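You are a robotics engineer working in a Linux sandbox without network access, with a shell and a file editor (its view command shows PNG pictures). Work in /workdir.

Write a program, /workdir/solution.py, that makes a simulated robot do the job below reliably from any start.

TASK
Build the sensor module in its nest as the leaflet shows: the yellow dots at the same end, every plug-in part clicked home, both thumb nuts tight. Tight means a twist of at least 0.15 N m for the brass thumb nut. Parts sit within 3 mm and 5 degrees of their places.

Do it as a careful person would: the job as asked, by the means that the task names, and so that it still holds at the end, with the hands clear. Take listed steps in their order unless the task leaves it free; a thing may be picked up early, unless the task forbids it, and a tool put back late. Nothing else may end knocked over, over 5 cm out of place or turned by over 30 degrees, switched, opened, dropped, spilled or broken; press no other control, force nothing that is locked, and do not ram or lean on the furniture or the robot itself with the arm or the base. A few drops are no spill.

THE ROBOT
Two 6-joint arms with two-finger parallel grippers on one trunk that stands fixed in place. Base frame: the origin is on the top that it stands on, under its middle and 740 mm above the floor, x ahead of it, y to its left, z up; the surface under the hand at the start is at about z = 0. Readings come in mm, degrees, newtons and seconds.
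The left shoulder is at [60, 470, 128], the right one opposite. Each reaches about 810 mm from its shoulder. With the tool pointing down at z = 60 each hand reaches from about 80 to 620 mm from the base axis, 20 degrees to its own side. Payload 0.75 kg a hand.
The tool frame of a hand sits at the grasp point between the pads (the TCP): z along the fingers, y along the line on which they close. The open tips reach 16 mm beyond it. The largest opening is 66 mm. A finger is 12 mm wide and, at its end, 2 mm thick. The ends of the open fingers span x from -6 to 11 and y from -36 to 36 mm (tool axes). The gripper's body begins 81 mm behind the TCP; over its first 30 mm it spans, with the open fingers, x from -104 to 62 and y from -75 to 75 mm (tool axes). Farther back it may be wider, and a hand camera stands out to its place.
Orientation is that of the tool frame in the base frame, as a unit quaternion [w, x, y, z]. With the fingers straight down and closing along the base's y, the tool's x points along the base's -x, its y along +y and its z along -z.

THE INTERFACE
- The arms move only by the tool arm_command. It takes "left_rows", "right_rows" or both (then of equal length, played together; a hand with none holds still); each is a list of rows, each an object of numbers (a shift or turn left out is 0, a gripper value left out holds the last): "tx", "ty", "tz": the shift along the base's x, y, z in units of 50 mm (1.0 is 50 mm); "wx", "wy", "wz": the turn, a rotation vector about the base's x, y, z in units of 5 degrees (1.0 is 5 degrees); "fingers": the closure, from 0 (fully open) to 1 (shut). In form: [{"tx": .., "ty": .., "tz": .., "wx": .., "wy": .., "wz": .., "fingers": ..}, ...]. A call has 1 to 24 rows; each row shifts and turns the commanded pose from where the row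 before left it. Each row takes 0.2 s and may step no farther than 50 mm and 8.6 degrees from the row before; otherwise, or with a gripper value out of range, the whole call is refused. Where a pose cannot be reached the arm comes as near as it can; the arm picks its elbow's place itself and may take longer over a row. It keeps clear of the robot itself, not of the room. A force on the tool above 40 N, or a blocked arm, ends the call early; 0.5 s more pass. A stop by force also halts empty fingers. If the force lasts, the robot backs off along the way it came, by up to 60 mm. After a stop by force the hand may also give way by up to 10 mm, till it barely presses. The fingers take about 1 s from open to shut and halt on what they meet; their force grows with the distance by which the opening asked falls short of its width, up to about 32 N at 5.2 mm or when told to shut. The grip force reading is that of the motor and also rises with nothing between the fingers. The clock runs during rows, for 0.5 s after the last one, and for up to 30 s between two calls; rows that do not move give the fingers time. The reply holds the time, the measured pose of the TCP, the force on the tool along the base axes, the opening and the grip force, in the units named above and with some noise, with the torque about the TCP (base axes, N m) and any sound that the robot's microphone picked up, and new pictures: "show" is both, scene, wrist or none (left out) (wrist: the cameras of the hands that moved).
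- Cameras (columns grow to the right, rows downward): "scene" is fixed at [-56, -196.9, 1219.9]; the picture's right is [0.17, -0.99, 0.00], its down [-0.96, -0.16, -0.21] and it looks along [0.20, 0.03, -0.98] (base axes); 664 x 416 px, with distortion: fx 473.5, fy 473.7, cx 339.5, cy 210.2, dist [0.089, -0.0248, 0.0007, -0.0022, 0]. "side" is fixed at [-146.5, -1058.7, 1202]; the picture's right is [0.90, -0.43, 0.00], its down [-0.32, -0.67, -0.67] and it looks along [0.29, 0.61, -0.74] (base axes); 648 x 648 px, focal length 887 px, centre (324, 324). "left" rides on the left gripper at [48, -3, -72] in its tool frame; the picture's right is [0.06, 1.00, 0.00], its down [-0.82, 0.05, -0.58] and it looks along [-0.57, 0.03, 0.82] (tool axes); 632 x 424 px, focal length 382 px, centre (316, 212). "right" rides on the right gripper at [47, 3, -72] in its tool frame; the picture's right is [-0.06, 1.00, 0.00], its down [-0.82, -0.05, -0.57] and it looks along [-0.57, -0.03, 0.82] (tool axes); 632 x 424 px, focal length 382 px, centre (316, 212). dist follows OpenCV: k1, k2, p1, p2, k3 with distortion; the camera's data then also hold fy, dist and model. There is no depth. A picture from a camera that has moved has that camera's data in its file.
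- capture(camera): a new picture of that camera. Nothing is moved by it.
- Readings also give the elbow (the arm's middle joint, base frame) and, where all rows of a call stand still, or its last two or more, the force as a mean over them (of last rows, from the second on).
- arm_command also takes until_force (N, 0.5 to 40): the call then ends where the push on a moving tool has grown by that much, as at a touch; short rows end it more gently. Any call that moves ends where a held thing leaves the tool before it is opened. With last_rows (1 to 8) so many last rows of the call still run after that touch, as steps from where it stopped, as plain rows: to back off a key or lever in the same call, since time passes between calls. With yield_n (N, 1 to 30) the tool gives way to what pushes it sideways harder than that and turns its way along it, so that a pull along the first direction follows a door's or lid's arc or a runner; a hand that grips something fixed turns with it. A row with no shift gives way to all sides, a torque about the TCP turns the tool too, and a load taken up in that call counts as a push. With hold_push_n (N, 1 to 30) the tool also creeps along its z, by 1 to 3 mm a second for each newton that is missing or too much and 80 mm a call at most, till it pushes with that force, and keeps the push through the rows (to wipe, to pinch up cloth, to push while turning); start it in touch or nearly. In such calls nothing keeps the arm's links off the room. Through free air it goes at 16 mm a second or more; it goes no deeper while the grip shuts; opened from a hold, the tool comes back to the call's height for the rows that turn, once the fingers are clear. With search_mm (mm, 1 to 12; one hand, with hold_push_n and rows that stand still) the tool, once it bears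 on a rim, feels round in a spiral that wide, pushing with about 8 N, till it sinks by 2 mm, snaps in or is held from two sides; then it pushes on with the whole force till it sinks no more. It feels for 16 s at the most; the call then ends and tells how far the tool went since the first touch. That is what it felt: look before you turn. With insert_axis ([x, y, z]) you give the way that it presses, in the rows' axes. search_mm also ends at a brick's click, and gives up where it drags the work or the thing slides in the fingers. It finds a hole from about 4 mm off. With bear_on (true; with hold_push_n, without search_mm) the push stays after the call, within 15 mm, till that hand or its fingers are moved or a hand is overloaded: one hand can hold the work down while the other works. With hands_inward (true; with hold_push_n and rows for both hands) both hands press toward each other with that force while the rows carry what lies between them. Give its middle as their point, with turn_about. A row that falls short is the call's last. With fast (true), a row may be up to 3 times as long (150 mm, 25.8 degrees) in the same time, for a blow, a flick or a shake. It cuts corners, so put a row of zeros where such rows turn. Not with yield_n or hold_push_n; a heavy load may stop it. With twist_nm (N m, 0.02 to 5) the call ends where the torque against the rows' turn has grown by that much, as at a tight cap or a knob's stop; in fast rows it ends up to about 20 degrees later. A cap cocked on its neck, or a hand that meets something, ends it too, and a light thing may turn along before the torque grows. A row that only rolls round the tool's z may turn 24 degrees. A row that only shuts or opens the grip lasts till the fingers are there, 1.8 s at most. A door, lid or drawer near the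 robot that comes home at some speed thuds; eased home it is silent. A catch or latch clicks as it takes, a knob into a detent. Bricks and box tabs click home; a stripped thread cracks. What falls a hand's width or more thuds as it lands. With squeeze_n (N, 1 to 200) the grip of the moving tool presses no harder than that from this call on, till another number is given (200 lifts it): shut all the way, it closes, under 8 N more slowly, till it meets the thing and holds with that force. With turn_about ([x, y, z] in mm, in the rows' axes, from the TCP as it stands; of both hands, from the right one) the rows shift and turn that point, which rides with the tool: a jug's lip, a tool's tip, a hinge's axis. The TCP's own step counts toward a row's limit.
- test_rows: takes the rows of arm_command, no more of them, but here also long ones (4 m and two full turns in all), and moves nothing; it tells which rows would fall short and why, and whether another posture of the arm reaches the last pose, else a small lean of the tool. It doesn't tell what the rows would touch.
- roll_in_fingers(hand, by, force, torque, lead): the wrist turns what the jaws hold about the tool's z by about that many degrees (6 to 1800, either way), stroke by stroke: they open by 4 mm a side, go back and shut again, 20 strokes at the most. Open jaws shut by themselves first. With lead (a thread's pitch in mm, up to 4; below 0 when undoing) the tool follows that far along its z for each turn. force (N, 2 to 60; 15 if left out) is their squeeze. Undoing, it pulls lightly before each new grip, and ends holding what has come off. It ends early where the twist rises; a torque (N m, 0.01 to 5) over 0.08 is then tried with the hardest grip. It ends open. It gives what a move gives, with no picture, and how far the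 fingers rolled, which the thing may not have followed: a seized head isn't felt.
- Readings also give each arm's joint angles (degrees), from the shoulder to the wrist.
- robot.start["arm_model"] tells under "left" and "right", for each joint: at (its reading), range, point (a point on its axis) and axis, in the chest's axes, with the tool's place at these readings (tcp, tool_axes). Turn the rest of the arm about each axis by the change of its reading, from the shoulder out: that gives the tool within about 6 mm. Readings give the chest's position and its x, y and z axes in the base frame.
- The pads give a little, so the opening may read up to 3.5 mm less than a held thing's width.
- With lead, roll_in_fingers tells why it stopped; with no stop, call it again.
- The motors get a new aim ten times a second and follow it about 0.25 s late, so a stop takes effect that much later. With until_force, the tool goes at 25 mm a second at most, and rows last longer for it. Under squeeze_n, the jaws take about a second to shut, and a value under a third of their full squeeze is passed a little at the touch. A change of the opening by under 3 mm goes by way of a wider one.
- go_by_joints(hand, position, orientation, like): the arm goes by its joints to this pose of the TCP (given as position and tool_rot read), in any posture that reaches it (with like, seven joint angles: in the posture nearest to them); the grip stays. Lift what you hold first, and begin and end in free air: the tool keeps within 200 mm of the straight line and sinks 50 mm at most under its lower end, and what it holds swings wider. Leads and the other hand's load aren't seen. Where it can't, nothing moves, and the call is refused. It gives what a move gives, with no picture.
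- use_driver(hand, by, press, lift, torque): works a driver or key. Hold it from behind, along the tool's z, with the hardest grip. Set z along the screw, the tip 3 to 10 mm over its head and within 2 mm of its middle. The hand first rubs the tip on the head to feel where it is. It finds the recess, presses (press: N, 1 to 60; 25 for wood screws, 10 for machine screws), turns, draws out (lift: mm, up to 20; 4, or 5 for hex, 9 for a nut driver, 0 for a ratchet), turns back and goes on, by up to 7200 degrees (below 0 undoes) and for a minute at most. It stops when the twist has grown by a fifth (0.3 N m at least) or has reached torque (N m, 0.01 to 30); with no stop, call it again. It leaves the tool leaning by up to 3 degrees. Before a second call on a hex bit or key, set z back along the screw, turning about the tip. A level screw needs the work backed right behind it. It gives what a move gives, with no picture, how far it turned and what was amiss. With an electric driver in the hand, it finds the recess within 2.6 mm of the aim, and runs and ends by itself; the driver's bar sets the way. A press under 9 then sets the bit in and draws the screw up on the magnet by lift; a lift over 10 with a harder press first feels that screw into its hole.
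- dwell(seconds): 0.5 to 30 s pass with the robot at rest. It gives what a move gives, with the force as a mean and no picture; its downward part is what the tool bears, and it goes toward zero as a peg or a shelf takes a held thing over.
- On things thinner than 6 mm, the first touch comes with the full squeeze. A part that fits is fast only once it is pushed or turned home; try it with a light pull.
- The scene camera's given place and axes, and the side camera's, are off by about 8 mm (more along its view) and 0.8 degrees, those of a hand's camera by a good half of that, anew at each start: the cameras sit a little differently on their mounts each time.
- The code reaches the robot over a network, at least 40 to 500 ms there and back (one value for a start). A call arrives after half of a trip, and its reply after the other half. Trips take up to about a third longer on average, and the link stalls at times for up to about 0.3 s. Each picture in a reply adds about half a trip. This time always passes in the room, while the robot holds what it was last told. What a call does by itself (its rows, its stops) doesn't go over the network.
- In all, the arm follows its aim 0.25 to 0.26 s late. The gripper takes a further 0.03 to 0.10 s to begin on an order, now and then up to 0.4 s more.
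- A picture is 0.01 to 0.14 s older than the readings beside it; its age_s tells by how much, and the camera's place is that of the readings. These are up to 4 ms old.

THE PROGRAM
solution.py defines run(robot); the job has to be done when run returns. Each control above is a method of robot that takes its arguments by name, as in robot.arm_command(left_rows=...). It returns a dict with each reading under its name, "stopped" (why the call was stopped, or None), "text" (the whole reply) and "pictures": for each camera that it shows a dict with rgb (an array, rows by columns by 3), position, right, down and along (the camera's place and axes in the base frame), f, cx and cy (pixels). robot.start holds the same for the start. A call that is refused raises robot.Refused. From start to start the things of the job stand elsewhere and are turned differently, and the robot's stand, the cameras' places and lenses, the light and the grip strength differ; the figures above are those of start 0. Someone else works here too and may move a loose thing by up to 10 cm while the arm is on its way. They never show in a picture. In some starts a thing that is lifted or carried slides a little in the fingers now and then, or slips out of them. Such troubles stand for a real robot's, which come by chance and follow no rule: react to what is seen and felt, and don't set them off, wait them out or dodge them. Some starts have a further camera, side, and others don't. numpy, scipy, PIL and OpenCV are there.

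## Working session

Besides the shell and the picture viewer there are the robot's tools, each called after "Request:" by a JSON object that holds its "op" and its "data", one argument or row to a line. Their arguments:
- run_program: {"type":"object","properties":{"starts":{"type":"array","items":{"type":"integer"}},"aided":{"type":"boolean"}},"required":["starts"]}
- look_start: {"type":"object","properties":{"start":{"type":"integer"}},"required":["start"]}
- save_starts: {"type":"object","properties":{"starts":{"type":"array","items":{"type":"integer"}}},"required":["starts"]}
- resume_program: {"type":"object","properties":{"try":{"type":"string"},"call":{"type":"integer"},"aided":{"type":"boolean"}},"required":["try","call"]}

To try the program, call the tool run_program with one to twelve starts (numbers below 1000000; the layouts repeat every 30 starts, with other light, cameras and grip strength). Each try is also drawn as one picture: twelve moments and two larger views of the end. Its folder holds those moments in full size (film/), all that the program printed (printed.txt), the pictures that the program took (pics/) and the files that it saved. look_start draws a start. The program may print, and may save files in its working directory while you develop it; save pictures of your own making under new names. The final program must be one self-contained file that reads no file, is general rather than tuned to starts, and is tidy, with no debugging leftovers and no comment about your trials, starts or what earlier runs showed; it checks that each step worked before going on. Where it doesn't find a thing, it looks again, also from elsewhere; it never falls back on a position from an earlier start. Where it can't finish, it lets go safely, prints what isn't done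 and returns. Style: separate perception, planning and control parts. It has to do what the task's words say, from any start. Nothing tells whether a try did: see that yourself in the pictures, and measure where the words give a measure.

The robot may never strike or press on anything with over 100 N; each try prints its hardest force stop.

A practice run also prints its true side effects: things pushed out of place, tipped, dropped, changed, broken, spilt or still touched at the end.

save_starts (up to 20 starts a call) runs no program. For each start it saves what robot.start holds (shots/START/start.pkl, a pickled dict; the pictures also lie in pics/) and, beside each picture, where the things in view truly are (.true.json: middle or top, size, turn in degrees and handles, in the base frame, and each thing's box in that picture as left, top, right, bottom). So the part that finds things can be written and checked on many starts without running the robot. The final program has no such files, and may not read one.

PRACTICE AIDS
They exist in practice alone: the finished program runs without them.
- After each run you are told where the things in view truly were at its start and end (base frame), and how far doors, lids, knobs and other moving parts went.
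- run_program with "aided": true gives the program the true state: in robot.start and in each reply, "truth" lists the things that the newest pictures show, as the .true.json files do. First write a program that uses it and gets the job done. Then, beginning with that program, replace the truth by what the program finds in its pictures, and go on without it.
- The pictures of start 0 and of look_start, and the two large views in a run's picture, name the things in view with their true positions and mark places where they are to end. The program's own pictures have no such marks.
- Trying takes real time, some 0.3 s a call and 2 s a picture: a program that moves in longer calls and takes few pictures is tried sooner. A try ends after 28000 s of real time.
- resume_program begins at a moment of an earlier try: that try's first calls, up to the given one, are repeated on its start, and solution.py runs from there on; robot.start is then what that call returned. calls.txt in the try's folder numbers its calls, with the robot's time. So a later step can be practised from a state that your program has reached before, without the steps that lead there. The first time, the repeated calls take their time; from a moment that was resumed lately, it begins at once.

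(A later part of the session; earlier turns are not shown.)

```bash
cd /workdir && cat src/f1_look.py src/c6_bench.py
```

```text
# =============================================================================
# Control: moving over the bench and looking at it
# =============================================================================

# the camera's distance from the waist, its bearing (outward is positive), its height and the tool's lean
PARKED = (210, 25, 380, -10)
SWEEP = ((150, 40, 380, -16), (250, 22, 385, -12), (250, -8, 385, -12), (150, -22, 380, -16),
         (270, -38, 380, -12), (290, -66, 375, -12), (150, -85, 380, -16))


def stance(arm, radius, bearing, height, lean):
    shoulder = arm.kinematics.shoulder
    bearing *= np.sign(shoulder[1])
    rotation = tool_down(bearing, lean)
    eye = shoulder * [1, 1, 0] + radius * turn(Z * bearing)[:, 0] + height * Z
    return arm.solve(pose(eye - rotation @ arm.given_mount[:3, 3], rotation))


class Mover:
    """Leads one arm at a time over the bench while the other waits out of the way."""

    def __init__(self, robot):
        self.robot = robot
        self.arms = [Arm(robot, side) for side in ("left", "right")]
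        self.arms[0].partner, self.arms[1].partner = self.arms[::-1]
        self.bench = Bench(self.arms)
        self.active = None

    def terrain(self, *without):
        return Terrain(self.bench.without(*without), self.bench.clutter)

    def use(self, arm):
        """Makes this the working arm."""
        if self.active is not None and self.active is not arm:
            self.fly(self.active, stance(self.active, *PARKED))
        self.active = arm

    def fly(self, arm, joints, then=(), terrain=None, carried=NOTHING, **options):
        """Lifts the hand and takes it by a free way to a raised posture, and on from there."""
        arm.regain()
        raised = overhead(arm.kinematics, arm.tool, carried)
        path = [raised] * 2 if arm.kinematics.forward(raised)[2, 3] > arm.tool[2, 3] + 3 else []
        path += route(arm.kinematics, raised, joints, terrain or self.terrain(), carried)
        arm.travel(path + list(then), **options)

    def hover(self, arm, tool, carried=NOTHING, **options):
        """Brings the hand down to a pose from straight above it."""
        self.use(arm)
        above = overhead(arm.kinematics, tool, carried, 15.0)
        self.fly(arm, above, [above, arm.solve(tool)], carried=carried, **options)

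    def look_at(self, target, distance, arms=None, spin=None):
        """A picture of a place by the first of the arms that can look at it, or None."""
        terrain = self.terrain()
        arms = arms or sorted(self.arms, key=lambda arm: norm(target - arm.kinematics.shoulder) - 120 * (arm is self.active))
        for arm in arms:
            joints = viewpoint(arm, np.asarray(target, float), distance, terrain, spin)
            if joints is not None:
                self.use(arm)
                self.fly(arm, joints, terrain=terrain, opening=OPEN, rest=1, look=True)
                return arm.shot()
        return None

    def sweep(self, arm, more=0):
        """Pictures of an arm's side of the bench from high above."""
        shots = []
        self.use(arm)
        self.fly(arm, stance(arm, *PARKED), opening=OPEN)
        for radius, bearing, height, lean in SWEEP:
            arm.travel([stance(arm, radius, bearing + more, height, lean)], rest=1, look=True)
            shots.append(arm.shot())
        return shots

    def find_nest(self):
        """Sweeps the bench till the nest shows; returns all pictures, the nest's fit and the picture that gave it."""
        shots = []
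        for more in (0, 12, -12):
            for arm in self.arms:
                shots += self.sweep(arm, more)
                calibrate_camera(arm, shots[-len(SWEEP):])
            views = [shot.view() for shot in shots]
            fit, view = find_large("nest", views)
            if fit.support > 0.3:
                return shots, fit, shots[views.index(view)]
        raise LookupError("the nest isn't to be seen")

    def survey(self):
        """Gets to know the cameras, the joints' zeros and where everything lies."""
        for arm in self.arms:
            arm.anchor()
            arm.travel([stance(arm, *PARKED)])
        shots, fit, shot = self.find_nest()
        calibration = Calibration(self.arms)
        calibration.add(shot, fit)
        calibration.solve()
        self.calibrate(calibration, shots)
        views = [shot.view() for shot in shots]
        for kind in ("tray", "board", "cover"):
            self.bench.note_large(kind, views)
        self.bench.note_ground(views)
        self.bench.note_parts(views)

    def calibrate(self, calibration, shots):
        """Adds views of the nest, with the wrists turned this way and that."""
        def take_in(shot):
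            view, nest = shot.view(), Thing("nest", calibration.nest)
            if angle_between(view.eye - nest.middle, Z) < 48 and coverage(view, nest) > 0.5:
                fit = locate(view, nest, reach=90)
                if fit.support > 0.45:
                    calibration.add(shot, fit)
                    calibration.solve()

        for shot in shots:
            take_in(shot)
        for arm in self.arms[::-1]:
            near_end = np.sign((arm.kinematics.shoulder - calibration.nest[:3, 3]) @ calibration.nest[:3, 0])
            for along, distance, spin in ((40, 330, 0), (0, 300, 90), (50, 290, -90)):
                with contextlib.suppress(Setback):
                    shot = self.look_at(apply(calibration.nest, (near_end * along, 0, 20)), distance, [arm], spin=spin)
                    if shot is not None:
                        take_in(shot)
                        shots.append(shot)
        for arm in self.arms:
            arm.kinematics.limits += arm.offsets[:, None]
        self.bench.fixtures.append(Thing("plate", calibration.nest))
        self.bench.built.append(Thing("housing", calibration.nest))

    def inspect(self, thing):
        """Looks at a loose thing from near by; returns it as it is found there, or None."""
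        shot = self.look_at(thing.middle, 330 if thing.kind in LARGE else 230)
        self.bench.loose.remove(thing)
        if shot is None:
            return None
        view = shot.view()
        if thing.kind in LARGE:
            fit = locate(view, thing, self.bench.things, 40, (8, 8, 5, 4, 4, 5) if thing.kind == "board" else RESTING)
            self.bench.loose += [thing.at(fit.frame)] if fit.support > 0.35 else []
        for other in self.bench.large:
            if other.kind in ("tray", "mast") and other.distance(thing.middle)[0] < 40:
                fit = fit_thing(view, other, (4, 4, 0.3, 0.1, 0.1, 2), self.bench.things, reaches=(16, 8, 4))
                other.frame = levelled(fit.frame) if fit.support > 0.3 else other.frame
        self.bench.note_parts([view])
        same = [other for other in self.bench.of_kind(thing.kind) if norm(other.middle - thing.middle) < 25]
        if not same and thing.kind not in LARGE and not any(other.distance(thing.middle)[0] < 3 for other in self.bench.loose):
            fit = fit_thing(view, thing, LEANING, self.bench.things)
            same = [thing.at(fit.frame)] if fit.support > 0.45 else []
            self.bench.loose += same
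        if same and thing.kind not in LARGE:
            self.bench.note_clutter(view, thing.middle)
        return min(same, key=lambda other: norm(other.middle - thing.middle), default=None)

    def look_around(self, kind, place):
        """Looks for a thing that has left a place; tells whether one more of its kind is known now."""
        known, views = len(self.bench.of_kind(kind)), []
        for spin in (0, 90, -90):
            shot = self.look_at(place * [1, 1, 0], 390, spin=spin)
            if shot is not None:
                views.append(shot.view())
                if kind in LARGE:
                    self.bench.note_large(kind, views)
                self.bench.note_parts(views[-1:])
            if len(self.bench.of_kind(kind)) > known:
                return True
        return False

    def look_everywhere(self, more):
        """Forgets the loose things and finds them anew, also close to the arms' bases and the mast."""
        views = []
        for arm in sorted(self.arms, key=lambda arm: arm is not self.active):
            base = arm.kinematics.shoulder * [1, 1, 0]
            nooks = [base * [1, 0.15, 0], *(base + 120 * turn(Z * (bearing + more))[:, 0] for bearing in (-70, 0, 70))]
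            shots = self.sweep(arm, more) + [self.look_at(nook, 330, [arm]) for nook in nooks]
            views += [shot.view() for shot in shots if shot is not None]
        self.bench.loose = self.bench.of_kind("tray")
        for kind in ("tray", "board", "cover"):
            if self.bench.built_in(kind) is None:
                self.bench.note_large(kind, views)
        self.bench.note_parts(views)

    def find(self, kind, awkward=()):
        """A loose thing of a kind, freshly seen from near by; those at awkward places are left for last."""
        def reluctance(thing):
            return thing.doubt + min(thing.seen_from, 1000) / 2000 + sum(norm(thing.middle - place) < 15 for place in awkward)

        for more in (8, -8, None):
            for _ in range(6):
                if not self.bench.of_kind(kind):
                    break
                thing = min(self.bench.of_kind(kind), key=reluctance)
                found = self.inspect(thing)
                if found is not None:
                    return found
                self.look_around(kind, thing.middle)
            if more is not None:
                self.look_everywhere(more)
        raise LookupError(f"no {kind} is to be seen")
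# =============================================================================
# Perception: what is known of the bench
# =============================================================================

class Bench:
    """The fixtures, the loose things and those that are built in already."""

    def __init__(self, arms):
        self.shoulders = [arm.kinematics.shoulder * [1, 1, 0] for arm in arms]
        self.fixtures = [Thing("mast", np.eye(4))] + [Thing("arm base", pose(place)) for place in self.shoulders]
        self.loose, self.built = [], []
        self.bare = self.clutter = None

    @property
    def things(self):
        return self.fixtures + self.built + self.loose

    @property
    def large(self):
        return self.fixtures + self.built + [thing for thing in self.loose if thing.kind in LARGE]

    def without(self, *some):
        return [thing for thing in self.things if not any(thing is other for other in some)]

    def of_kind(self, kind):
        return [thing for thing in self.loose if thing.kind == kind]

    def built_in(self, kind):
        return next((thing for thing in self.built if thing.kind == kind), None)

    def note_large(self, kind, views):
        """Takes in a large thing, if the views show it."""
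        known = [thing for thing in self.large if thing.kind != kind]
        spread = (15, 15, 8, 8, 8, 5) if kind == "board" else (15, 15, 2, 0.5, 0.5, 5)
        fit, view = find_large(kind, views, known, spread)
        if fit.support > 0.3:
            found = Thing(kind, fit.frame if kind == "board" else levelled(fit.frame))
            self.loose = [thing for thing in self.loose if thing.kind != kind] + [found]

    def note_ground(self, views):
        """Finds the leaflet, the bare parts of the bench and dark things that have no model."""
        ground = Mosaic(views, 0)
        leaflet = find_leaflet(ground, self.large)
        self.fixtures += [leaflet] if leaflet else []
        self.bare = ground.share["bench"] > 0.6
        dark = ground.share["dark"] > 0.7
        for thing in self.large:
            dark[ground.under(thing, 30)] = False
        self.clutter = 16 * ndimage.binary_opening(dark, np.ones((2, 2))).astype(np.uint8)

    def note_clutter(self, view, place):
        """Adds the dark things without a model that a near view shows round a place."""
        ground = Mosaic([view], 5)
        dark = (ground.share["dark"] > 0.5) & (np.linalg.norm(ground.points - place, axis=2) < 55)
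        for (things, margin), way in itertools.product(((self.things, 1), (self.large, 7)), RING[::4]):
            dark[dark] = cast(things, view.eye, ground.points[dark] + margin * way - view.eye)[3] < 0
        self.clutter[ndimage.binary_opening(dark, np.ones((2, 2)))] = 16

    def note_parts(self, views):
        """Takes in the small parts that the views show, unless they are known from a better view or are mere details."""
        order = list(KINDS_OF_COLOUR)
        sightings = [(view, blob) for view in views for blob in find_blobs(view, self.large)
                     if min(norm(blob.place - place) for place in self.shoulders) < 700]
        for view, blob in sorted(sightings, key=lambda pair: (order.index(pair[1].colour), pair[1].range)):
            sight = view.eye + np.outer(view.depth(blob.place) + np.arange(-24, 25, 4), view.rays(blob.pixels.mean(0)))
            near = [thing for thing in self.loose if thing.kind not in LARGE and thing.distance(sight).min() < 6]
            stale = [thing for thing in near if thing.kind in KINDS_OF_COLOUR[blob.colour] and blob.range < 0.8 * thing.seen_from]
            if len(stale) < len(near) and not stale:
                continue
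            thing = identify(view, blob, self.without(*stale))
            if thing.doubt < 0.45:
                self.loose = [other for other in self.loose if other not in stale] + [thing]
        detailed = self.of_kind("board") + self.of_kind("cover")
        self.loose = [thing for thing in self.loose
                      if thing.kind in LARGE or not any(other.covers(thing.middle) for other in detailed)]
```

```bash
cd /workdir && cat src/e1_arm.py dev/spy.py dev/drive.py
```

```text
# =============================================================================
# Control: one arm
# =============================================================================

ROW_KEYS, ROW_UNITS = ("tx", "ty", "tz", "wx", "wy", "wz"), np.array([50.0, 50, 50, 5, 5, 5])
STILL = {"tx": 0.0}


def fingers_row(opening):
    return {"fingers": 1 - min(opening, OPEN) / OPEN}


def rotation_of(quaternion):
    return Rotation.from_quat(np.roll(quaternion, -1)).as_matrix()


class Arm:
    """Moves an arm by its true joint angles, making up for its sag and its joints' friction."""

    SAG = np.array([0, -0.16, -0.095, -0.8, -0.8, 0])
    SAG_BASE = np.array([0, -0.27, 0, 0, 0, 0])
    FRICTION = np.array([0.15, 0.3, 0.35, 0.13, 0.18, 0.15])
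    FRICTION_UNDER_LOAD = np.array([0, 0.11, 0, 0, 0, 0])
    STIFFNESS = np.array([0.75, 4.6, 4.0, 0.18, 0.65, 0.18])

    def __init__(self, robot, side):
        self.robot, self.side, self.partner = robot, side, None
        self.kinematics = Kinematics(robot.start, side)
        self.offsets, self.bias = np.zeros(6), np.zeros(6)
        self.command, self.gain, self.heard = None, np.ones(3, np.float32), ""
        self.take(robot.start)
        self.given_mount = self.mount = inverse(self.read_pose()) @ camera_frame(self.reply["pictures"][side])

    def take(self, reply):
        """Keeps a reply's readings; the tool's place is read more finely than the joints are."""
        self.reply, self.width = reply, reply[self.side + "_width"]
        joints = np.array(reply[self.side + "_joint angles"])[JOINTS]
        levers = self.kinematics.jacobian(joints)[:3]
        miss = reply[self.side + "_position"] - self.kinematics.forward(joints)[:3, 3]
        self.reading = joints + levers.T @ np.linalg.solve(levers @ levers.T + 3 * np.eye(3), miss)

    def read_pose(self):
        return pose(self.reply[self.side + "_position"], rotation_of(self.reply[self.side + "_tool_rot"]))

    @property
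    def joints(self):
        return self.reading + self.offsets

    @property
    def tool(self):
        return self.kinematics.forward(self.joints)

    def solve(self, tool):
        joints = self.kinematics.solve(tool, reserve=0.0)
        if joints is None:
            raise Setback(f"the {self.side} arm can't reach {tool[:3, 3].round()}")
        return joints

    def shot(self):
        """The newest picture of the hand's camera."""
        if self.side not in (self.reply.get("pictures") or {}):
            self.play([STILL], look=True)
        return Shot(self, self.reply["pictures"][self.side], self.reading, self.width)

    def anchor(self):
        """Gives the arm a commanded pose that is known here, at the place where it is."""
        command = self.aim(self.joints, 0)
        target = self.kinematics.forward(command)
        orientation = np.roll(Rotation.from_matrix(target[:3, :3]).as_quat(), 1)
        self.take(self.robot.go_by_joints(hand=self.side, position=target[:3, 3].tolist(),
                                          orientation=orientation.tolist(), like=self.reply[self.side + "_joint angles"]))
        self.command, self.bias = command, np.zeros(6)

    def regain(self):
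        """If the commanded pose isn't known, lifts the hand into free air and anchors it there."""
        if self.command is None:
            with contextlib.suppress(Setback):
                self.play([{"tz": 0.3}] * int(np.clip((150 - self.tool[2, 3]) / 15, 1, 5)))
            self.anchor()

    def aim(self, joints, ways, force=None):
        """The command that brings the joints there, moving the given ways and exerting a force."""
        weight = self.kinematics.weight(joints)
        command = joints - self.offsets + self.bias + self.SAG_BASE + self.SAG * weight
        if force is not None:
            torques = np.degrees(self.kinematics.jacobian(joints)[:3].T @ force) / 1000
            command = command + torques / self.STIFFNESS
        return command + ways * (self.FRICTION + self.FRICTION_UNDER_LOAD * np.abs(weight))

    def rows_to(self, commands, stride):
        rows, last = [], self.command
        for command in commands:
            for count in itertools.count(1):
                frames = [self.kinematics.forward(joints) for joints in np.linspace(last, command, count + 1)]
                steps = [difference(after, before) for before, after in zip(frames, frames[1:])]
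                if all(norm(step[:3]) <= stride and norm(step[3:]) <= 8.4 for step in steps):
                    break
            rows += [dict(zip(ROW_KEYS, (step / ROW_UNITS).tolist())) for step in steps]
            last = command
        return rows

    def play(self, rows, look=False, **options):
        """Plays rows and notes what is heard meanwhile; after a stop, neither arm's commanded pose is known."""
        for first in range(0, len(rows), 24):
            show = "wrist" if look and first + 24 >= len(rows) else "none"
            self.take(self.robot.arm_command(**{self.side + "_rows": rows[first:first + 24]}, show=show, **options))
            self.heard += "".join(line for line in self.reply["text"].splitlines() if line.startswith("heard"))
            if self.reply["stopped"] or "out of reach" in self.reply["text"]:
                self.command = self.partner.command = None
                self.partner.take(self.reply)
                raise Setback(f"the {self.side} arm stopped: {self.reply['stopped'] or 'out of reach'}")

    def send(self, commands, opening=None, stride=48.0, rest=0, **options):
        if self.command is None:
            self.anchor()
        rows = self.rows_to(commands, stride) + [STILL] * rest
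        if opening is not None:
            rows[0] = {**rows[0], **fingers_row(opening)}
        self.command = commands[-1]
        self.play(rows, **options)

    def travel(self, path, **options):
        """Follows a path of joint angles."""
        self.bias = np.zeros(6)
        ways = np.sign(np.diff([self.joints, *path], axis=0))
        self.send([self.aim(joints, way) for joints, way in zip(path, ways)], **options)

    def step(self, target, force=None, free=True, **options):
        """A short, exact move: joints that are there already get their command midway in their friction."""
        joints = self.solve(target)
        ways = np.sign(joints - self.joints) * (np.abs(joints - self.joints) > 0.03)
        middle = (self.joints + joints) / 2
        self.send([self.aim(middle, ways, force), self.aim(joints, ways, force)], **options)
        self.bias += 0.5 * free * np.abs(ways) * (joints - self.joints).clip(-0.8, 0.8)

    def trace(self, stations, **options):
        """Leads the tool through poses, a row for each, pressing down with the force given for each."""
        path = [self.joints] + [self.solve(tool) for tool, _ in stations]
        ways, commands = np.zeros(6), []
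        for before, joints, (_, force) in zip(path, path[1:], stations):
            ways = np.where(np.abs(joints - before) > 0.03, np.sign(joints - before), ways)
            commands.append(self.aim(joints, ways, -Z * force))
        self.send(commands, **options)

    def roll_rows(self, angle, stride=23.5):
        """Rows that turn the hand about its own axis and nothing else."""
        count = int(abs(angle) / stride) + 1
        axis = self.kinematics.forward(self.reading if self.command is None else self.command)[:3, 2]
        if self.command is not None:
            self.command = self.command + np.r_[np.zeros(5), angle * self.kinematics.signs[5]]
        return [dict(zip(ROW_KEYS[3:], (axis * angle / count / ROW_UNITS[3:]).tolist()))] * count

    def rewind_rows(self, tool, angle):
        """Rows that roll the hand to an angle from a pose; they centre it there anew if its command is known."""
        if self.command is None:
            return self.roll_rows(wrapped(heading(self.tool[:3, 0]) - heading(tool[:3, 0])) + angle)
        joints = self.solve(tool)
        command = self.aim(joints, 0.5 * np.sign(joints - self.joints))
        roll, command[5] = (command[5] - self.command[5]) * self.kinematics.signs[5], self.command[5]
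        rows, self.command = self.rows_to([command], 48.0), command
        return rows + self.roll_rows(roll + angle)

    def wring(self, angle, torque):
        """Turns the hand slowly about its own axis; tells whether the torque against it grew by so much."""
        try:
            self.play(self.roll_rows(angle, 6.0), twist_nm=torque)
        except Setback:
            if "torque grew" not in self.reply["text"]:
                raise
            return True
        return False

    def grip(self, opening, **options):
        self.play([fingers_row(opening)], **options)
def true(job,kind,near):
    T=[t for t in job.robot.last.get('truth',[]) if kind.split()[0] in t['name'] and 'rest' not in t['name'] and 'kit' not in t['name']]
    if T: t=min(T,key=lambda t:norm(np.array(t['centre'])-near));say('  TRUE',t['centre'],'tilt',t['tilt'],'yaw',t['yaw'],t['foot_top_z'])
import resource
T0=time.time();JOB=[None];LIMIT=[4];TILT=[0];SOFT=[0];ASIDE=[0];SKIP=[3]
def _spy():
    g=globals();ft=g['fit_thing']
    def note(tag,view,thing,f,others,pv):
        d=difference(inverse(pv)@f.frame@inverse(thing.frame)@pv,np.eye(4));name=snap(view,[Thing(thing.kind,f.frame)],tag+'_'+thing.kind,[o for o in others if o is not thing])
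        say('  fit',tag,thing.kind,f'sup{f.support:.2f} n{f.count}',d.round(1),name)
        pickle.dump(dict(n=JOB[0].robot.n,frame=view.frame,thing=(thing.kind,thing.frame,thing.light),others=[(o.kind,o.frame) for o in others if o is not thing],result=f.frame,pivot=pv),open('shots/'+name[:4]+'.fit','wb'))
    def fit_thing(view,thing,spread,others=(),pivot=None,reaches=(12,6,4)):
        f=ft(view,thing,spread,others,pivot,reaches);caller=sys._getframe(1).f_code.co_name
        if caller=='fit_base': caller='sight' if spread[2]==1 else 'rise'
        if caller not in('judged','locate','refit','fit_in_hand'): note(caller,view,thing,f,others,pose(thing.middle) if pivot is None else pivot)
        if caller=='confirm': true(JOB[0],thing.kind,thing.middle)
        return f
    g['fit_thing']=fit_thing;rf=g['refit'];ih=g['fit_in_hand']
    def refit(view,thing,others):
        f=rf(view,thing,others);note('refit',view,thing,f,others,pose(thing.middle));return f
    def fit_in_hand(shot,thing,others):
        f=ih(shot,thing,others);note('hand',shot.view() if thing.kind in LARGE else shot.grip_view(),thing,f,others,shot.tool@pose(PAD));return f
    fo=Imprint.follow
    def follow(s,shot):
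        M,l=fo(s,shot);d=difference(inverse(pose(PAD))@M@pose(PAD),np.eye(4));say(f'  follow l{l:.2f}',*([] if norm(d)<.01 else ['MOVED' if norm(d)>1.2 else '',d[[0,2,4]].round(1)]));return M,l
    Imprint.follow=follow;li=g['lean_in_socket']
    def lean_in_socket(view,thing,others):
        a=li(view,thing,others);say(f'  LEAN {a:.1f}');true(JOB[0],thing.kind,thing.middle);return a
    g['lean_in_socket']=lean_in_socket
    g['refit']=refit;g['fit_in_hand']=fit_in_hand;st=Arm.step
    def step(s,target,*a,**k):
        if a: k['look']=True
        st(s,target,*a,**k);say('     miss',difference(s.tool,target))
        if a: say('  PULL',round(norm(a[0])),s.tool[:3,3].round(1),s.width,JOB[0].robot.last['left_contact_force'],JOB[0].robot.last['right_contact_force']);true(JOB[0],'spacer',s.tool[:3,3])
    Arm.step=step;pm=g['plan_move'];tr=Arm.trace;HOME=[np.eye(4)]
    def trace(s,stations,**k):
        if stations[-1][1]<0: k['look']=True
        tr(s,stations,**k);say('     miss',difference(s.tool,HOME[0]),'H')
        if stations[-1][1]<0: say('  PULL',stations[-1][1],s.tool[:3,3].round(1),JOB[0].robot.last['right_contact_force']);true(JOB[0],'spacer',s.tool[:3,3]);true(JOB[0],'red',s.tool[:3,3])
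    Arm.trace=trace;en=Fitter.enter
    def enter(s,arm,home,seat):
        if TILT[0] and seat.on=='board': pv=s.bench.built_in('board').frame@seat.frame;TILT[0]*=-1;home=pv@pose(rotation=turn(Y*TILT[0]))@inverse(pv)@home
        HOME[0]=home;r=en(s,arm,home,seat);say('  ENTER',r,difference(arm.tool,home)[:3].round(1));return r
    Fitter.enter=enter;pr=Fitter.press;ca=Fitter.caught
    def press(s,arm,home):
        if SOFT[0] and sys._getframe(1).f_code.co_name=='put_in': say('  (press skipped)');return
        HOME[0]=home;pr(s,arm,home)
    def caught(s,*a): r=ca(s,*a);say('  CAUGHT',r);return r
    Fitter.press=press;Fitter.caught=caught;si=Fitter.sits;pi=Fitter.put_in;rng=np.random.default_rng()
    def sits(s,arm,home):
        r=si(s,arm,home);say('  SITS',r,s.held.kind,s.robot.n,'seat',(home@s.grasp)[:3,3].round(1));true(s,s.held.kind,(home@s.grasp)[:3,3]);return r
    def put_in(s,arm,home,seat,shot):
        if ASIDE[0] and seat.kind in ROUND and getattr(seat,'tried',0)<ASIDE[0]:
            seat.tried=getattr(seat,'tried',0)+1;d=rng.uniform(3,5.5)*turn(Z*rng.uniform(0,360))[:,0];say('  INJECT',d.round(1));home=shifted(home,d)
        return pi(s,arm,home,seat,shot)
    Fitter.sits=sits;Fitter.put_in=put_in
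    def plan_move(*a,**k):
        t=time.process_time();m=pm(*a,**k);say('  plan',m.take.key[0],*map(int,m.take.key[1:]),'final' if m.final else fmt(m.goal),f'cost{m.take.cost:.1f}+{m.give.cost:.1f} open{m.take.opening:.0f},{m.give.opening:.0f} tilt{angle_between(m.take.tool[:3,2],-Z):.0f},{angle_between(m.give.tool[:3,2],-Z):.0f} cpu{time.process_time()-t:.1f}');return m
    g['plan_move']=plan_move;fi=Job.fill;fd=Job.find;ins=Job.inspect;rc=Job.recover
    def fill(s,seat): JOB[0]=s;checkpoint(s,seat.kind);say('=====',seat.kind,f"t{s.robot.last['clock']:.0f} cpu{time.process_time():.0f} real{time.time()-T0:.0f} rss{resource.getrusage(0).ru_maxrss>>10}");NS[1]=0;fi(s,seat)
    def inspect(s,thing):
        r=ins(s,thing);a=s.active
        name=snap(a.shot().view(),[t for t in s.bench.loose if t.kind!='tray' and norm(t.middle-thing.middle)<200],'inspect_'+thing.kind)
        say('  inspected',thing.kind,r and (fmt(r.frame),round(r.doubt,2)),'was',thing.middle.round(),name);true(s,thing.kind,thing.middle);return r
    NS=[0,0]
    def recover(s,seat):
        say('SETBACK',sys.exc_info()[1]);NS[0]+=1;NS[1]+=1
        rc(s,seat)
        if NS[0]>LIMIT[0]: raise RuntimeError('too many setbacks')
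        if NS[1]>=SKIP[0]: raise LookupError('skip')
    Job.fill=fill;Job.inspect=inspect;Job.recover=recover
_spy()
def run(robot):
    S=int(os.getcwd().split('start')[-1]);cfg={};exec(open('/workdir/dev/cfg.py').read(),globals(),cfg)
    if robot.start['clock']>0: m=restore(robot,'/workdir/runs/'+cfg['RESUME'][S]);m.steps=cfg.get('RSTEPS',lambda s,S:s)(m.steps,S);sv=lambda s:None
    else: m=Job(Tap(robot));m.steps=cfg['STEPS'](m.steps,S);sv=Job.survey
    JOB[0]=m;ASIDE[0]=cfg.get('ASIDE',0)
    if cfg.get('LOOSE'): Job.fasten=lambda s,seat:None
    SOFT[0]=S in cfg.get('SOFT',());TILT[0]=cfg.get('TILT',{}).get(S,0);LIMIT[0]=cfg.get('LIMIT',4);Job.survey=lambda s:None
    try:
        sv(m);cfg.get('AFTER',lambda m,S:0)(m,S);SKIP[0]=cfg.get('SKIP',3)
        while m.steps:
            try: m.build()
            except LookupError as e:
                say('SKIP',m.steps[0].kind,e);print('SKIP',m.steps[0].kind,e)
                if m.steps.pop(0).kind in('board','cover'): break
        m.finish();say('DONE',f'real{time.time()-T0:.0f}')
    except Exception as e: say(traceback.format_exc());print(repr(e),'left',[s.kind for s in m.steps])
```

```bash
cd /workdir && ls runs | grep -E '^04[23]' ; ls runs/042_start122 | head -20; for d in runs/042_*; do echo == $d; grep -E 'PULL|TRUE|SETBACK|SKIP|DONE|=====|plan ' $d/log.txt | cut -c1-150 | head -70; done | head -220
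```

```text
042_start152
042_start242
042_start272
042_start302
042_start32
043_start152
043_start182
043_start242
043_start272
043_start302
043_start32
== runs/042_start152
===== spacer t73 cpu19 real118 rss304
  TRUE [239.0, 208.0, 16.0] tilt 1 yaw 0.0 [9.0, 23.0]
  PULL 7 [229.9 206.7  32. ] 10.9 [12.5, 0.4, -12.8] [2.1, 5.4, 19.5]
  TRUE [238.0, 207.0, 16.0] tilt 2 yaw 0.0 [9.0, 24.0]
  PULL 9 [229.  206.6  32.3] 10.9 [17.5, -6.7, -14.4] [1.1, 4.2, 18.9]
  TRUE [237.0, 206.0, 17.0] tilt 3 yaw 0.0 [9.0, 24.0]
  PULL 11 [227.4 206.3  32.8] 10.9 [12.7, 4.2, -19.3] [-0.3, 1.8, 21.0]
  TRUE [235.0, 206.0, 17.0] tilt 5 yaw 1.0 [9.0, 24.0]
  PULL 13 [225.9 205.6  33.1] 10.9 [14.3, -0.2, -18.7] [0.3, 0.3, 21.5]
  TRUE [234.0, 205.0, 17.0] tilt 6 yaw 1.0 [9.0, 25.0]
  PULL 13 [225.  205.5  33.4] 10.9 [16.5, -2.7, -17.6] [0.2, -1.3, 22.0]
  TRUE [233.0, 205.0, 17.0] tilt 8 yaw 1.0 [9.0, 25.0]
  PULL 15 [223.5 205.1  34. ] 11.1 [17.1, 0.3, -19.9] [-1.1, -2.9, 21.6]
  TRUE [232.0, 205.0, 18.0] tilt 10 yaw 2.0 [10.0, 26.0]
  PULL 15 [222.3 205.3  34.6] 10.9 [18.5, -6.8, -17.3] [-2.1, -2.6, 22.6]
  TRUE [231.0, 205.0, 18.0] tilt 12 yaw 2.0 [10.0, 27.0]
  PULL 17 [218.  204.6  41.2] 9.4 [9.8, 21.5, 0.2] [-4.0, -12.0, 28.5]
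  TRUE [228.0, 204.0, 20.0] tilt 30 yaw 8.0 [11.0, 29.0]
SETBACK the spacer isn't where it was seen
  TRUE [217.0, 228.0, 14.0] tilt 90 yaw -76.0 [6.0, 22.0]
  TRUE [217.0, 228.0, 14.0] tilt 90 yaw -76.0 [6.0, 22.0]
  plan left 0 -48 [ 84. -88.   0.] tilt0.0 yaw0.0 cost4.8+3.7 open19,26 tilt42,48 cpu1.7
  plan left 0 0 final cost0.0+2.5 open26,26 tilt0,0 cpu0.2
  TRUE [255.0, -16.0, 35.0] tilt 0 yaw 12.0 [28.0, 42.0]
  TRUE [255.0, -16.0, 35.0] tilt 0 yaw 12.0 [28.0, 42.0]
DONE real409
== runs/042_start242
===== spacer t76 cpu19 real119 rss305
  TRUE [239.0, 208.0, 16.0] tilt 1 yaw 0.0 [9.0, 23.0]
  PULL 7 [231.4 209.5  32. ] 10.8 [12.9, -0.7, -14.0] [-0.3, 0.8, 19.3]
  TRUE [238.0, 208.0, 16.0] tilt 1 yaw 0.0 [9.0, 23.0]
  PULL 9 [230.8 209.4  32.5] 10.8 [15.4, -1.8, -13.3] [-0.3, 0.7, 20.0]
  TRUE [238.0, 207.0, 16.0] tilt 2 yaw 0.0 [9.0, 24.0]
  PULL 11 [229.6 209.3  32.7] 10.8 [15.3, 2.4, -15.6] [-0.5, -1.3, 21.4]
  TRUE [237.0, 207.0, 17.0] tilt 3 yaw 0.0 [9.0, 24.0]
  PULL 13 [228.5 209.   33.1] 10.8 [19.7, -2.9, -15.4] [-1.9, -1.4, 21.4]
  TRUE [236.0, 207.0, 17.0] tilt 5 yaw 1.0 [9.0, 25.0]
  PULL 13 [227.5 208.7  33.4] 10.8 [13.4, 6.3, -19.4] [-2.1, -3.3, 22.3]
  TRUE [235.0, 207.0, 17.0] tilt 6 yaw 1.0 [10.0, 25.0]
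  PULL 15 [226.2 208.5  34. ] 10.8 [20.0, -1.5, -15.4] [0.0, 0.7, 22.2]
  TRUE [234.0, 206.0, 18.0] tilt 7 yaw 1.0 [10.0, 26.0]
  PULL 15 [225.  208.5  34.6] 10.8 [15.9, 4.4, -18.8] [-2.1, -1.2, 22.1]
  TRUE [233.0, 206.0, 18.0] tilt 9 yaw 2.0 [10.0, 26.0]
  PULL 17 [222.2 208.4  36.1] 10.8 [17.8, -1.0, -17.4] [-3.4, -2.7, 24.1]
  TRUE [231.0, 206.0, 19.0] tilt 12 yaw 2.0 [10.0, 27.0]
SETBACK the spacer isn't where it was seen
  TRUE [231.0, 205.0, 18.0] tilt 6 yaw 2.0 [11.0, 26.0]
  PULL 7 [219.5 204.2  35.4] 10.8 [9.4, 1.0, -6.8] [-0.4, 0.5, 19.5]
  TRUE [229.0, 204.0, 19.0] tilt 9 yaw 2.0 [10.0, 27.0]
  PULL 9 [217.1 203.4  35.6] 11.1 [8.9, 3.7, -10.0] [-1.0, -0.6, 22.3]
  TRUE [228.0, 203.0, 19.0] tilt 11 yaw 3.0 [11.0, 27.0]
SETBACK the fingers closed to 0 mm on the spacer
  TRUE [220.0, 223.0, 14.0] tilt 90 yaw -87.0 [6.0, 22.0]
  plan left 0 -48 [ 84. -88.   0.] tilt0.0 yaw0.0 cost4.8+3.7 open19,26 tilt42,48 cpu1.6
  plan left 0 0 final cost0.0+1.0 open26,26 tilt0,0 cpu0.2
  TRUE [255.0, -17.0, 35.0] tilt 0 yaw -16.0 [28.0, 42.0]
  TRUE [255.0, -17.0, 35.0] tilt 0 yaw -16.0 [28.0, 42.0]
DONE real492
== runs/042_start272
===== spacer t70 cpu19 real108 rss305
  TRUE [239.0, 208.0, 16.0] tilt 1 yaw 0.0 [9.0, 23.0]
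  PULL 7 [229.5 209.1  31.4] 10.8 [14.5, -1.9, -13.7] [2.8, 7.1, 19.5]
  TRUE [238.0, 207.0, 16.0] tilt 2 yaw 0.0 [9.0, 24.0]
  PULL 9 [228.2 209.   31.6] 10.8 [16.0, -4.3, -14.9] [1.9, 4.1, 18.8]
  TRUE [237.0, 207.0, 16.0] tilt 3 yaw 0.0 [9.0, 24.0]
  PULL 11 [226.1 208.   32.3] 11.0 [13.8, 2.2, -18.3] [1.5, 1.0, 20.7]
  TRUE [235.0, 206.0, 17.0] tilt 5 yaw 1.0 [9.0, 24.0]
  PULL 13 [224.2 207.7  32.9] 11.0 [19.5, -6.1, -17.2] [-0.5, -0.2, 21.1]
  TRUE [233.0, 206.0, 17.0] tilt 7 yaw 1.0 [9.0, 25.0]
  PULL 13 [222.6 207.7  33.6] 11.0 [15.5, 0.5, -19.9] [-1.0, -1.6, 21.1]
  TRUE [232.0, 205.0, 17.0] tilt 9 yaw 1.0 [9.0, 25.0]
  PULL 15 [220.7 207.8  34.4] 10.8 [19.5, -4.3, -18.7] [-1.8, -2.8, 22.5]
  TRUE [231.0, 205.0, 18.0] tilt 11 yaw 2.0 [9.0, 26.0]
  PULL 15 [219.3 207.7  35.1] 10.8 [16.8, -2.6, -20.2] [-1.8, -3.9, 23.7]
  TRUE [230.0, 205.0, 18.0] tilt 14 yaw 2.0 [10.0, 27.0]
SETBACK the spacer isn't where it was seen
  TRUE [230.0, 204.0, 18.0] tilt 14 yaw 2.0 [10.0, 27.0]
  PULL 7 [213.1 203.2  33.9] 11.5 [0.2, 2.2, -7.7] [2.2, 5.8, 18.0]
  TRUE [227.0, 203.0, 20.0] tilt 33 yaw 8.0 [11.0, 30.0]
  PULL 9 [208.2 197.7  40.4] 4.0 [-0.8, -0.1, -6.3] [1.2, 1.8, 20.2]
  TRUE [226.0, 199.0, 25.0] tilt 58 yaw -9.0 [16.0, 34.0]
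  PULL 11 [201.8 196.1  46.6] 4.0 [2.0, -8.1, -6.3] [0.9, 1.5, 21.5]
  TRUE [220.0, 197.0, 31.0] tilt 57 yaw -9.0 [22.0, 40.0]
SETBACK the spacer isn't where it was seen
  TRUE [166.0, 231.0, 7.0] tilt 0 yaw 40.0 [0.0, 14.0]
  TRUE [404.0, 173.0, 15.0] tilt 0 yaw 25.0 [8.0, 22.0]
  plan left 0 0 final cost0.0+2.5 open26,26 tilt0,0 cpu0.3
  TRUE [255.0, -17.0, 35.0] tilt 0 yaw -129.0 [28.0, 42.0]
  TRUE [255.0, -17.0, 35.0] tilt 0 yaw -129.0 [28.0, 42.0]
DONE real431
== runs/042_start302
===== spacer t66 cpu17 real102 rss306
  TRUE [239.0, 208.0, 16.0] tilt 1 yaw 0.0 [9.0, 23.0]
  PULL 7 [229.3 207.8  31.7] 10.8 [13.5, -1.8, -14.5] [2.1, 6.0, 19.0]
  TRUE [238.0, 207.0, 16.0] tilt 2 yaw 0.0 [9.0, 23.0]
  PULL 9 [227.8 207.6  32.1] 10.8 [15.1, 1.2, -15.9] [0.9, 3.9, 20.4]
  TRUE [237.0, 207.0, 16.0] tilt 3 yaw 0.0 [9.0, 24.0]
  PULL 11 [226.5 207.4  32.2] 10.8 [15.9, -0.5, -15.5] [0.7, 1.5, 22.4]
  TRUE [236.0, 207.0, 17.0] tilt 5 yaw 1.0 [9.0, 24.0]
  PULL 13 [225.1 206.6  32.9] 11.1 [18.3, -3.3, -16.1] [-0.1, -0.5, 21.8]
  TRUE [235.0, 206.0, 17.0] tilt 7 yaw 1.0 [9.0, 25.0]
  PULL 13 [223.9 206.6  33.2] 11.1 [13.9, 3.0, -19.7] [-1.4, -2.4, 21.7]
  TRUE [234.0, 206.0, 17.0] tilt 8 yaw 1.0 [9.0, 25.0]
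  PULL 15 [222.1 206.4  34.1] 11.1 [17.6, -4.7, -16.0] [-0.8, -2.7, 22.5]
  TRUE [233.0, 206.0, 18.0] tilt 10 yaw 1.0 [9.0, 26.0]
  PULL 15 [220.6 206.5  34.8] 11.1 [15.7, 2.3, -18.8] [-1.4, -3.9, 24.1]
  TRUE [232.0, 205.0, 18.0] tilt 12 yaw 2.0 [10.0, 26.0]
  PULL 7 [219.2 206.2  32. ] 11.1 [11.8, -2.4, -12.0] [-0.2, 0.8, 20.0]
  TRUE [231.0, 205.0, 19.0] tilt 16 yaw 2.0 [10.0, 27.0]
SETBACK the left arm stopped: stopped in row 1 (left hand): the force on the tool passed its limit at 40 N (the readings are from after the stop); the
  TRUE [243.0, 194.0, 18.0] tilt 77 yaw -66.0 [9.0, 28.0]
SETBACK the spacer is wedged, and there is no room to hold the tray down
  TRUE [243.0, 194.0, 18.0] tilt 77 yaw -66.0 [9.0, 28.0]
SETBACK the spacer is wedged, and there is no room to hold the tray down
  TRUE [243.0, 194.0, 18.0] tilt 77 yaw -66.0 [9.0, 28.0]
SETBACK the spacer is wedged, and there is no room to hold the tray down
  TRUE [243.0, 194.0, 18.0] tilt 77 yaw -66.0 [9.0, 28.0]
SETBACK the spacer is wedged, and there is no room to hold the tray down
  TRUE [243.0, 194.0, 18.0] tilt 77 yaw -66.0 [9.0, 28.0]
SETBACK the spacer is wedged, and there is no room to hold the tray down
  TRUE [243.0, 194.0, 18.0] tilt 77 yaw -66.0 [9.0, 28.0]
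SETBACK the spacer is wedged, and there is no room to hold the tray down
  TRUE [243.0, 194.0, 18.0] tilt 77 yaw -66.0 [9.0, 28.0]
SETBACK the spacer is wedged, and there is no room to hold the tray down
SKIP spacer skip
DONE real288
== runs/042_start32
===== spacer t78 cpu19 real123 rss305
  TRUE [239.0, 208.0, 16.0] tilt 1 yaw 0.0 [9.0, 23.0]
  PULL 7 [229.  210.5  30.9] 10.6 [15.5, -3.5, -11.7] [0.5, 4.1, 19.4]
  TRUE [238.0, 208.0, 16.0] tilt 1 yaw 0.0 [9.0, 23.0]
  PULL 9 [227.8 210.   31.3] 10.6 [21.0, -7.9, -11.6] [-0.8, 0.0, 20.7]
  TRUE [237.0, 207.0, 17.0] tilt 2 yaw 0.0 [9.0, 24.0]
  PULL 11 [225.4 209.9  32. ] 10.6 [11.9, 4.1, -18.7] [-1.3, -0.3, 20.2]
  TRUE [234.0, 207.0, 17.0] tilt 2 yaw 1.0 [10.0, 24.0]
  PULL 13 [223.7 209.4  32.3] 10.6 [21.7, -6.5, -16.7] [-3.3, -1.8, 20.8]
  TRUE [233.0, 207.0, 17.0] tilt 3 yaw 1.0 [10.0, 25.0]
  PULL 13 [222.5 209.2  32.9] 10.6 [17.1, -1.5, -15.3] [-2.5, -1.9, 21.8]
  TRUE [231.0, 207.0, 18.0] tilt 4 yaw 1.0 [10.0, 25.0]
  PULL 15 [220.2 209.5  33.2] 10.6 [16.2, -4.7, -19.5] [-4.0, -2.0, 20.9]
  TRUE [229.0, 207.0, 18.0] tilt 5 yaw 2.0 [10.0, 26.0]
  PULL 15 [218.  209.3  34.4] 10.6 [13.4, 5.3, -21.0] [-4.8, -8.1, 24.2]
  TRUE [227.0, 206.0, 19.0] tilt 8 yaw 3.0 [11.0, 27.0]
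SETBACK the spacer isn't where it was seen
  TRUE [227.0, 205.0, 18.0] tilt 8 yaw 3.0 [10.0, 27.0]
  PULL 7 [215.4 207.2  32.9] 10.6 [10.2, -1.9, -5.5] [-0.8, 1.6, 20.3]
  TRUE [225.0, 204.0, 19.0] tilt 9 yaw 3.0 [10.0, 27.0]
  PULL 9 [213.1 206.6  33.4] 10.9 [8.4, 0.8, -7.4] [-0.6, -0.1, 19.2]
  TRUE [223.0, 204.0, 19.0] tilt 9 yaw 3.0 [11.0, 27.0]
  PULL 11 [210.5 205.9  34.1] 10.6 [9.0, 2.9, -7.0] [-1.3, -1.7, 21.4]
  TRUE [221.0, 202.0, 19.0] tilt 11 yaw 5.0 [11.0, 27.0]
  PULL 13 [207.8 205.5  35.4] 10.9 [7.7, 3.5, -12.8] [-3.0, -4.0, 21.6]
  TRUE [219.0, 202.0, 19.0] tilt 13 yaw 5.0 [11.0, 28.0]
SETBACK the fingers closed to 0 mm on the spacer
  TRUE [213.0, 214.0, 14.0] tilt 90 yaw 8.0 [8.0, 19.0]
  plan right 0 222 [ 84. -88.   0.] tilt0.0 yaw0.0 cost4.3+3.1 open26,26 tilt48,42 cpu1.8
  plan right 0 -10 final cost0.2+2.0 open26,19 tilt10,10 cpu0.3
  TRUE [256.0, -16.0, 35.0] tilt 180 yaw 141.0 [28.0, 42.0]
  TRUE [256.0, -16.0, 35.0] tilt 180 yaw 141.0 [28.0, 42.0]
DONE real526ls: cannot access 'runs/042_start122': No such file or directory
```

```bash
cd /workdir && ls runs/042_start152 | head -40; grep -n -A22 'def tug' runs/042_start152/*.py | head -70; ls bak
```

```text
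calls.txt
ck_28.pkl
film
film.png
log.txt
pics
printed.txt
shots
solution.py
v001_inspect_tray.jpg
v002_inspect_spacer.jpg
v003_refit_spacer.jpg
v004_refit_spacer.jpg
v005_refit_spacer.jpg
v006_inspect_tray.jpg
v007_inspect_spacer.jpg
v008_inspect_spacer.jpg
v009_inspect_tray.jpg
v010_inspect_spacer.jpg
v011_refit_spacer.jpg
v012_hand_spacer.jpg
v013_refit_spacer.jpg
v014_hand_spacer.jpg
v015_sight_housing.jpg
v016_confirm_spacer.jpg
2174:    def tug(self, way):
2175-        """Pulls harder and harder on the gripped thing, but not till the fingers slide off; tells if it came free."""
2176-        arm, low = self.hold.arm, self.hold.arm.tool
2177-        with contextlib.suppress(Setback):
2178-            for force in PULLS:
2179-                height = height_over(arm, low)
2180-                arm.step(shifted(low, way * ((arm.tool - low)[:3, 3] @ way + 1)), way * force, free=False, rest=15)
2181-                if height_over(arm, low) > 10:
2182-                    return self.still_holding()
2183-                if 3.5 < height_over(arm, low) < height + 2.5:
2184-                    break
2185-            arm.step(arm.tool, free=False)
2186-        return False
2187-
2188-    def work_loose(self, thing, pull):
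2189-        """Draws a wedged part up bit by bit, with a new and deeper grip each time, and lifts it."""
2190-        hold, floor = pull.hold, thing.frame[2, 3]
2191-        for _ in range(7):
2192-            pull.helper.trace([(shifted(pull.press, -Z * 0.5), force) for force in HOLD_DOWN], rest=2)
2193-            if abs(height_over(pull.helper, pull.press)) > 4:
2194-                raise Setback("the fingers don't rest on the tray")
2195-            self.seize(thing, hold)
2196-            grip, frame = self.hold.tool, shifted(thing.frame, Z * (floor + 3 - thing.frame[2, 3]))
solution_src12_plain.py
src01
src02
src03
src04
src05
src06
src07
src08
src09
src10
src11
src12
src12b
```

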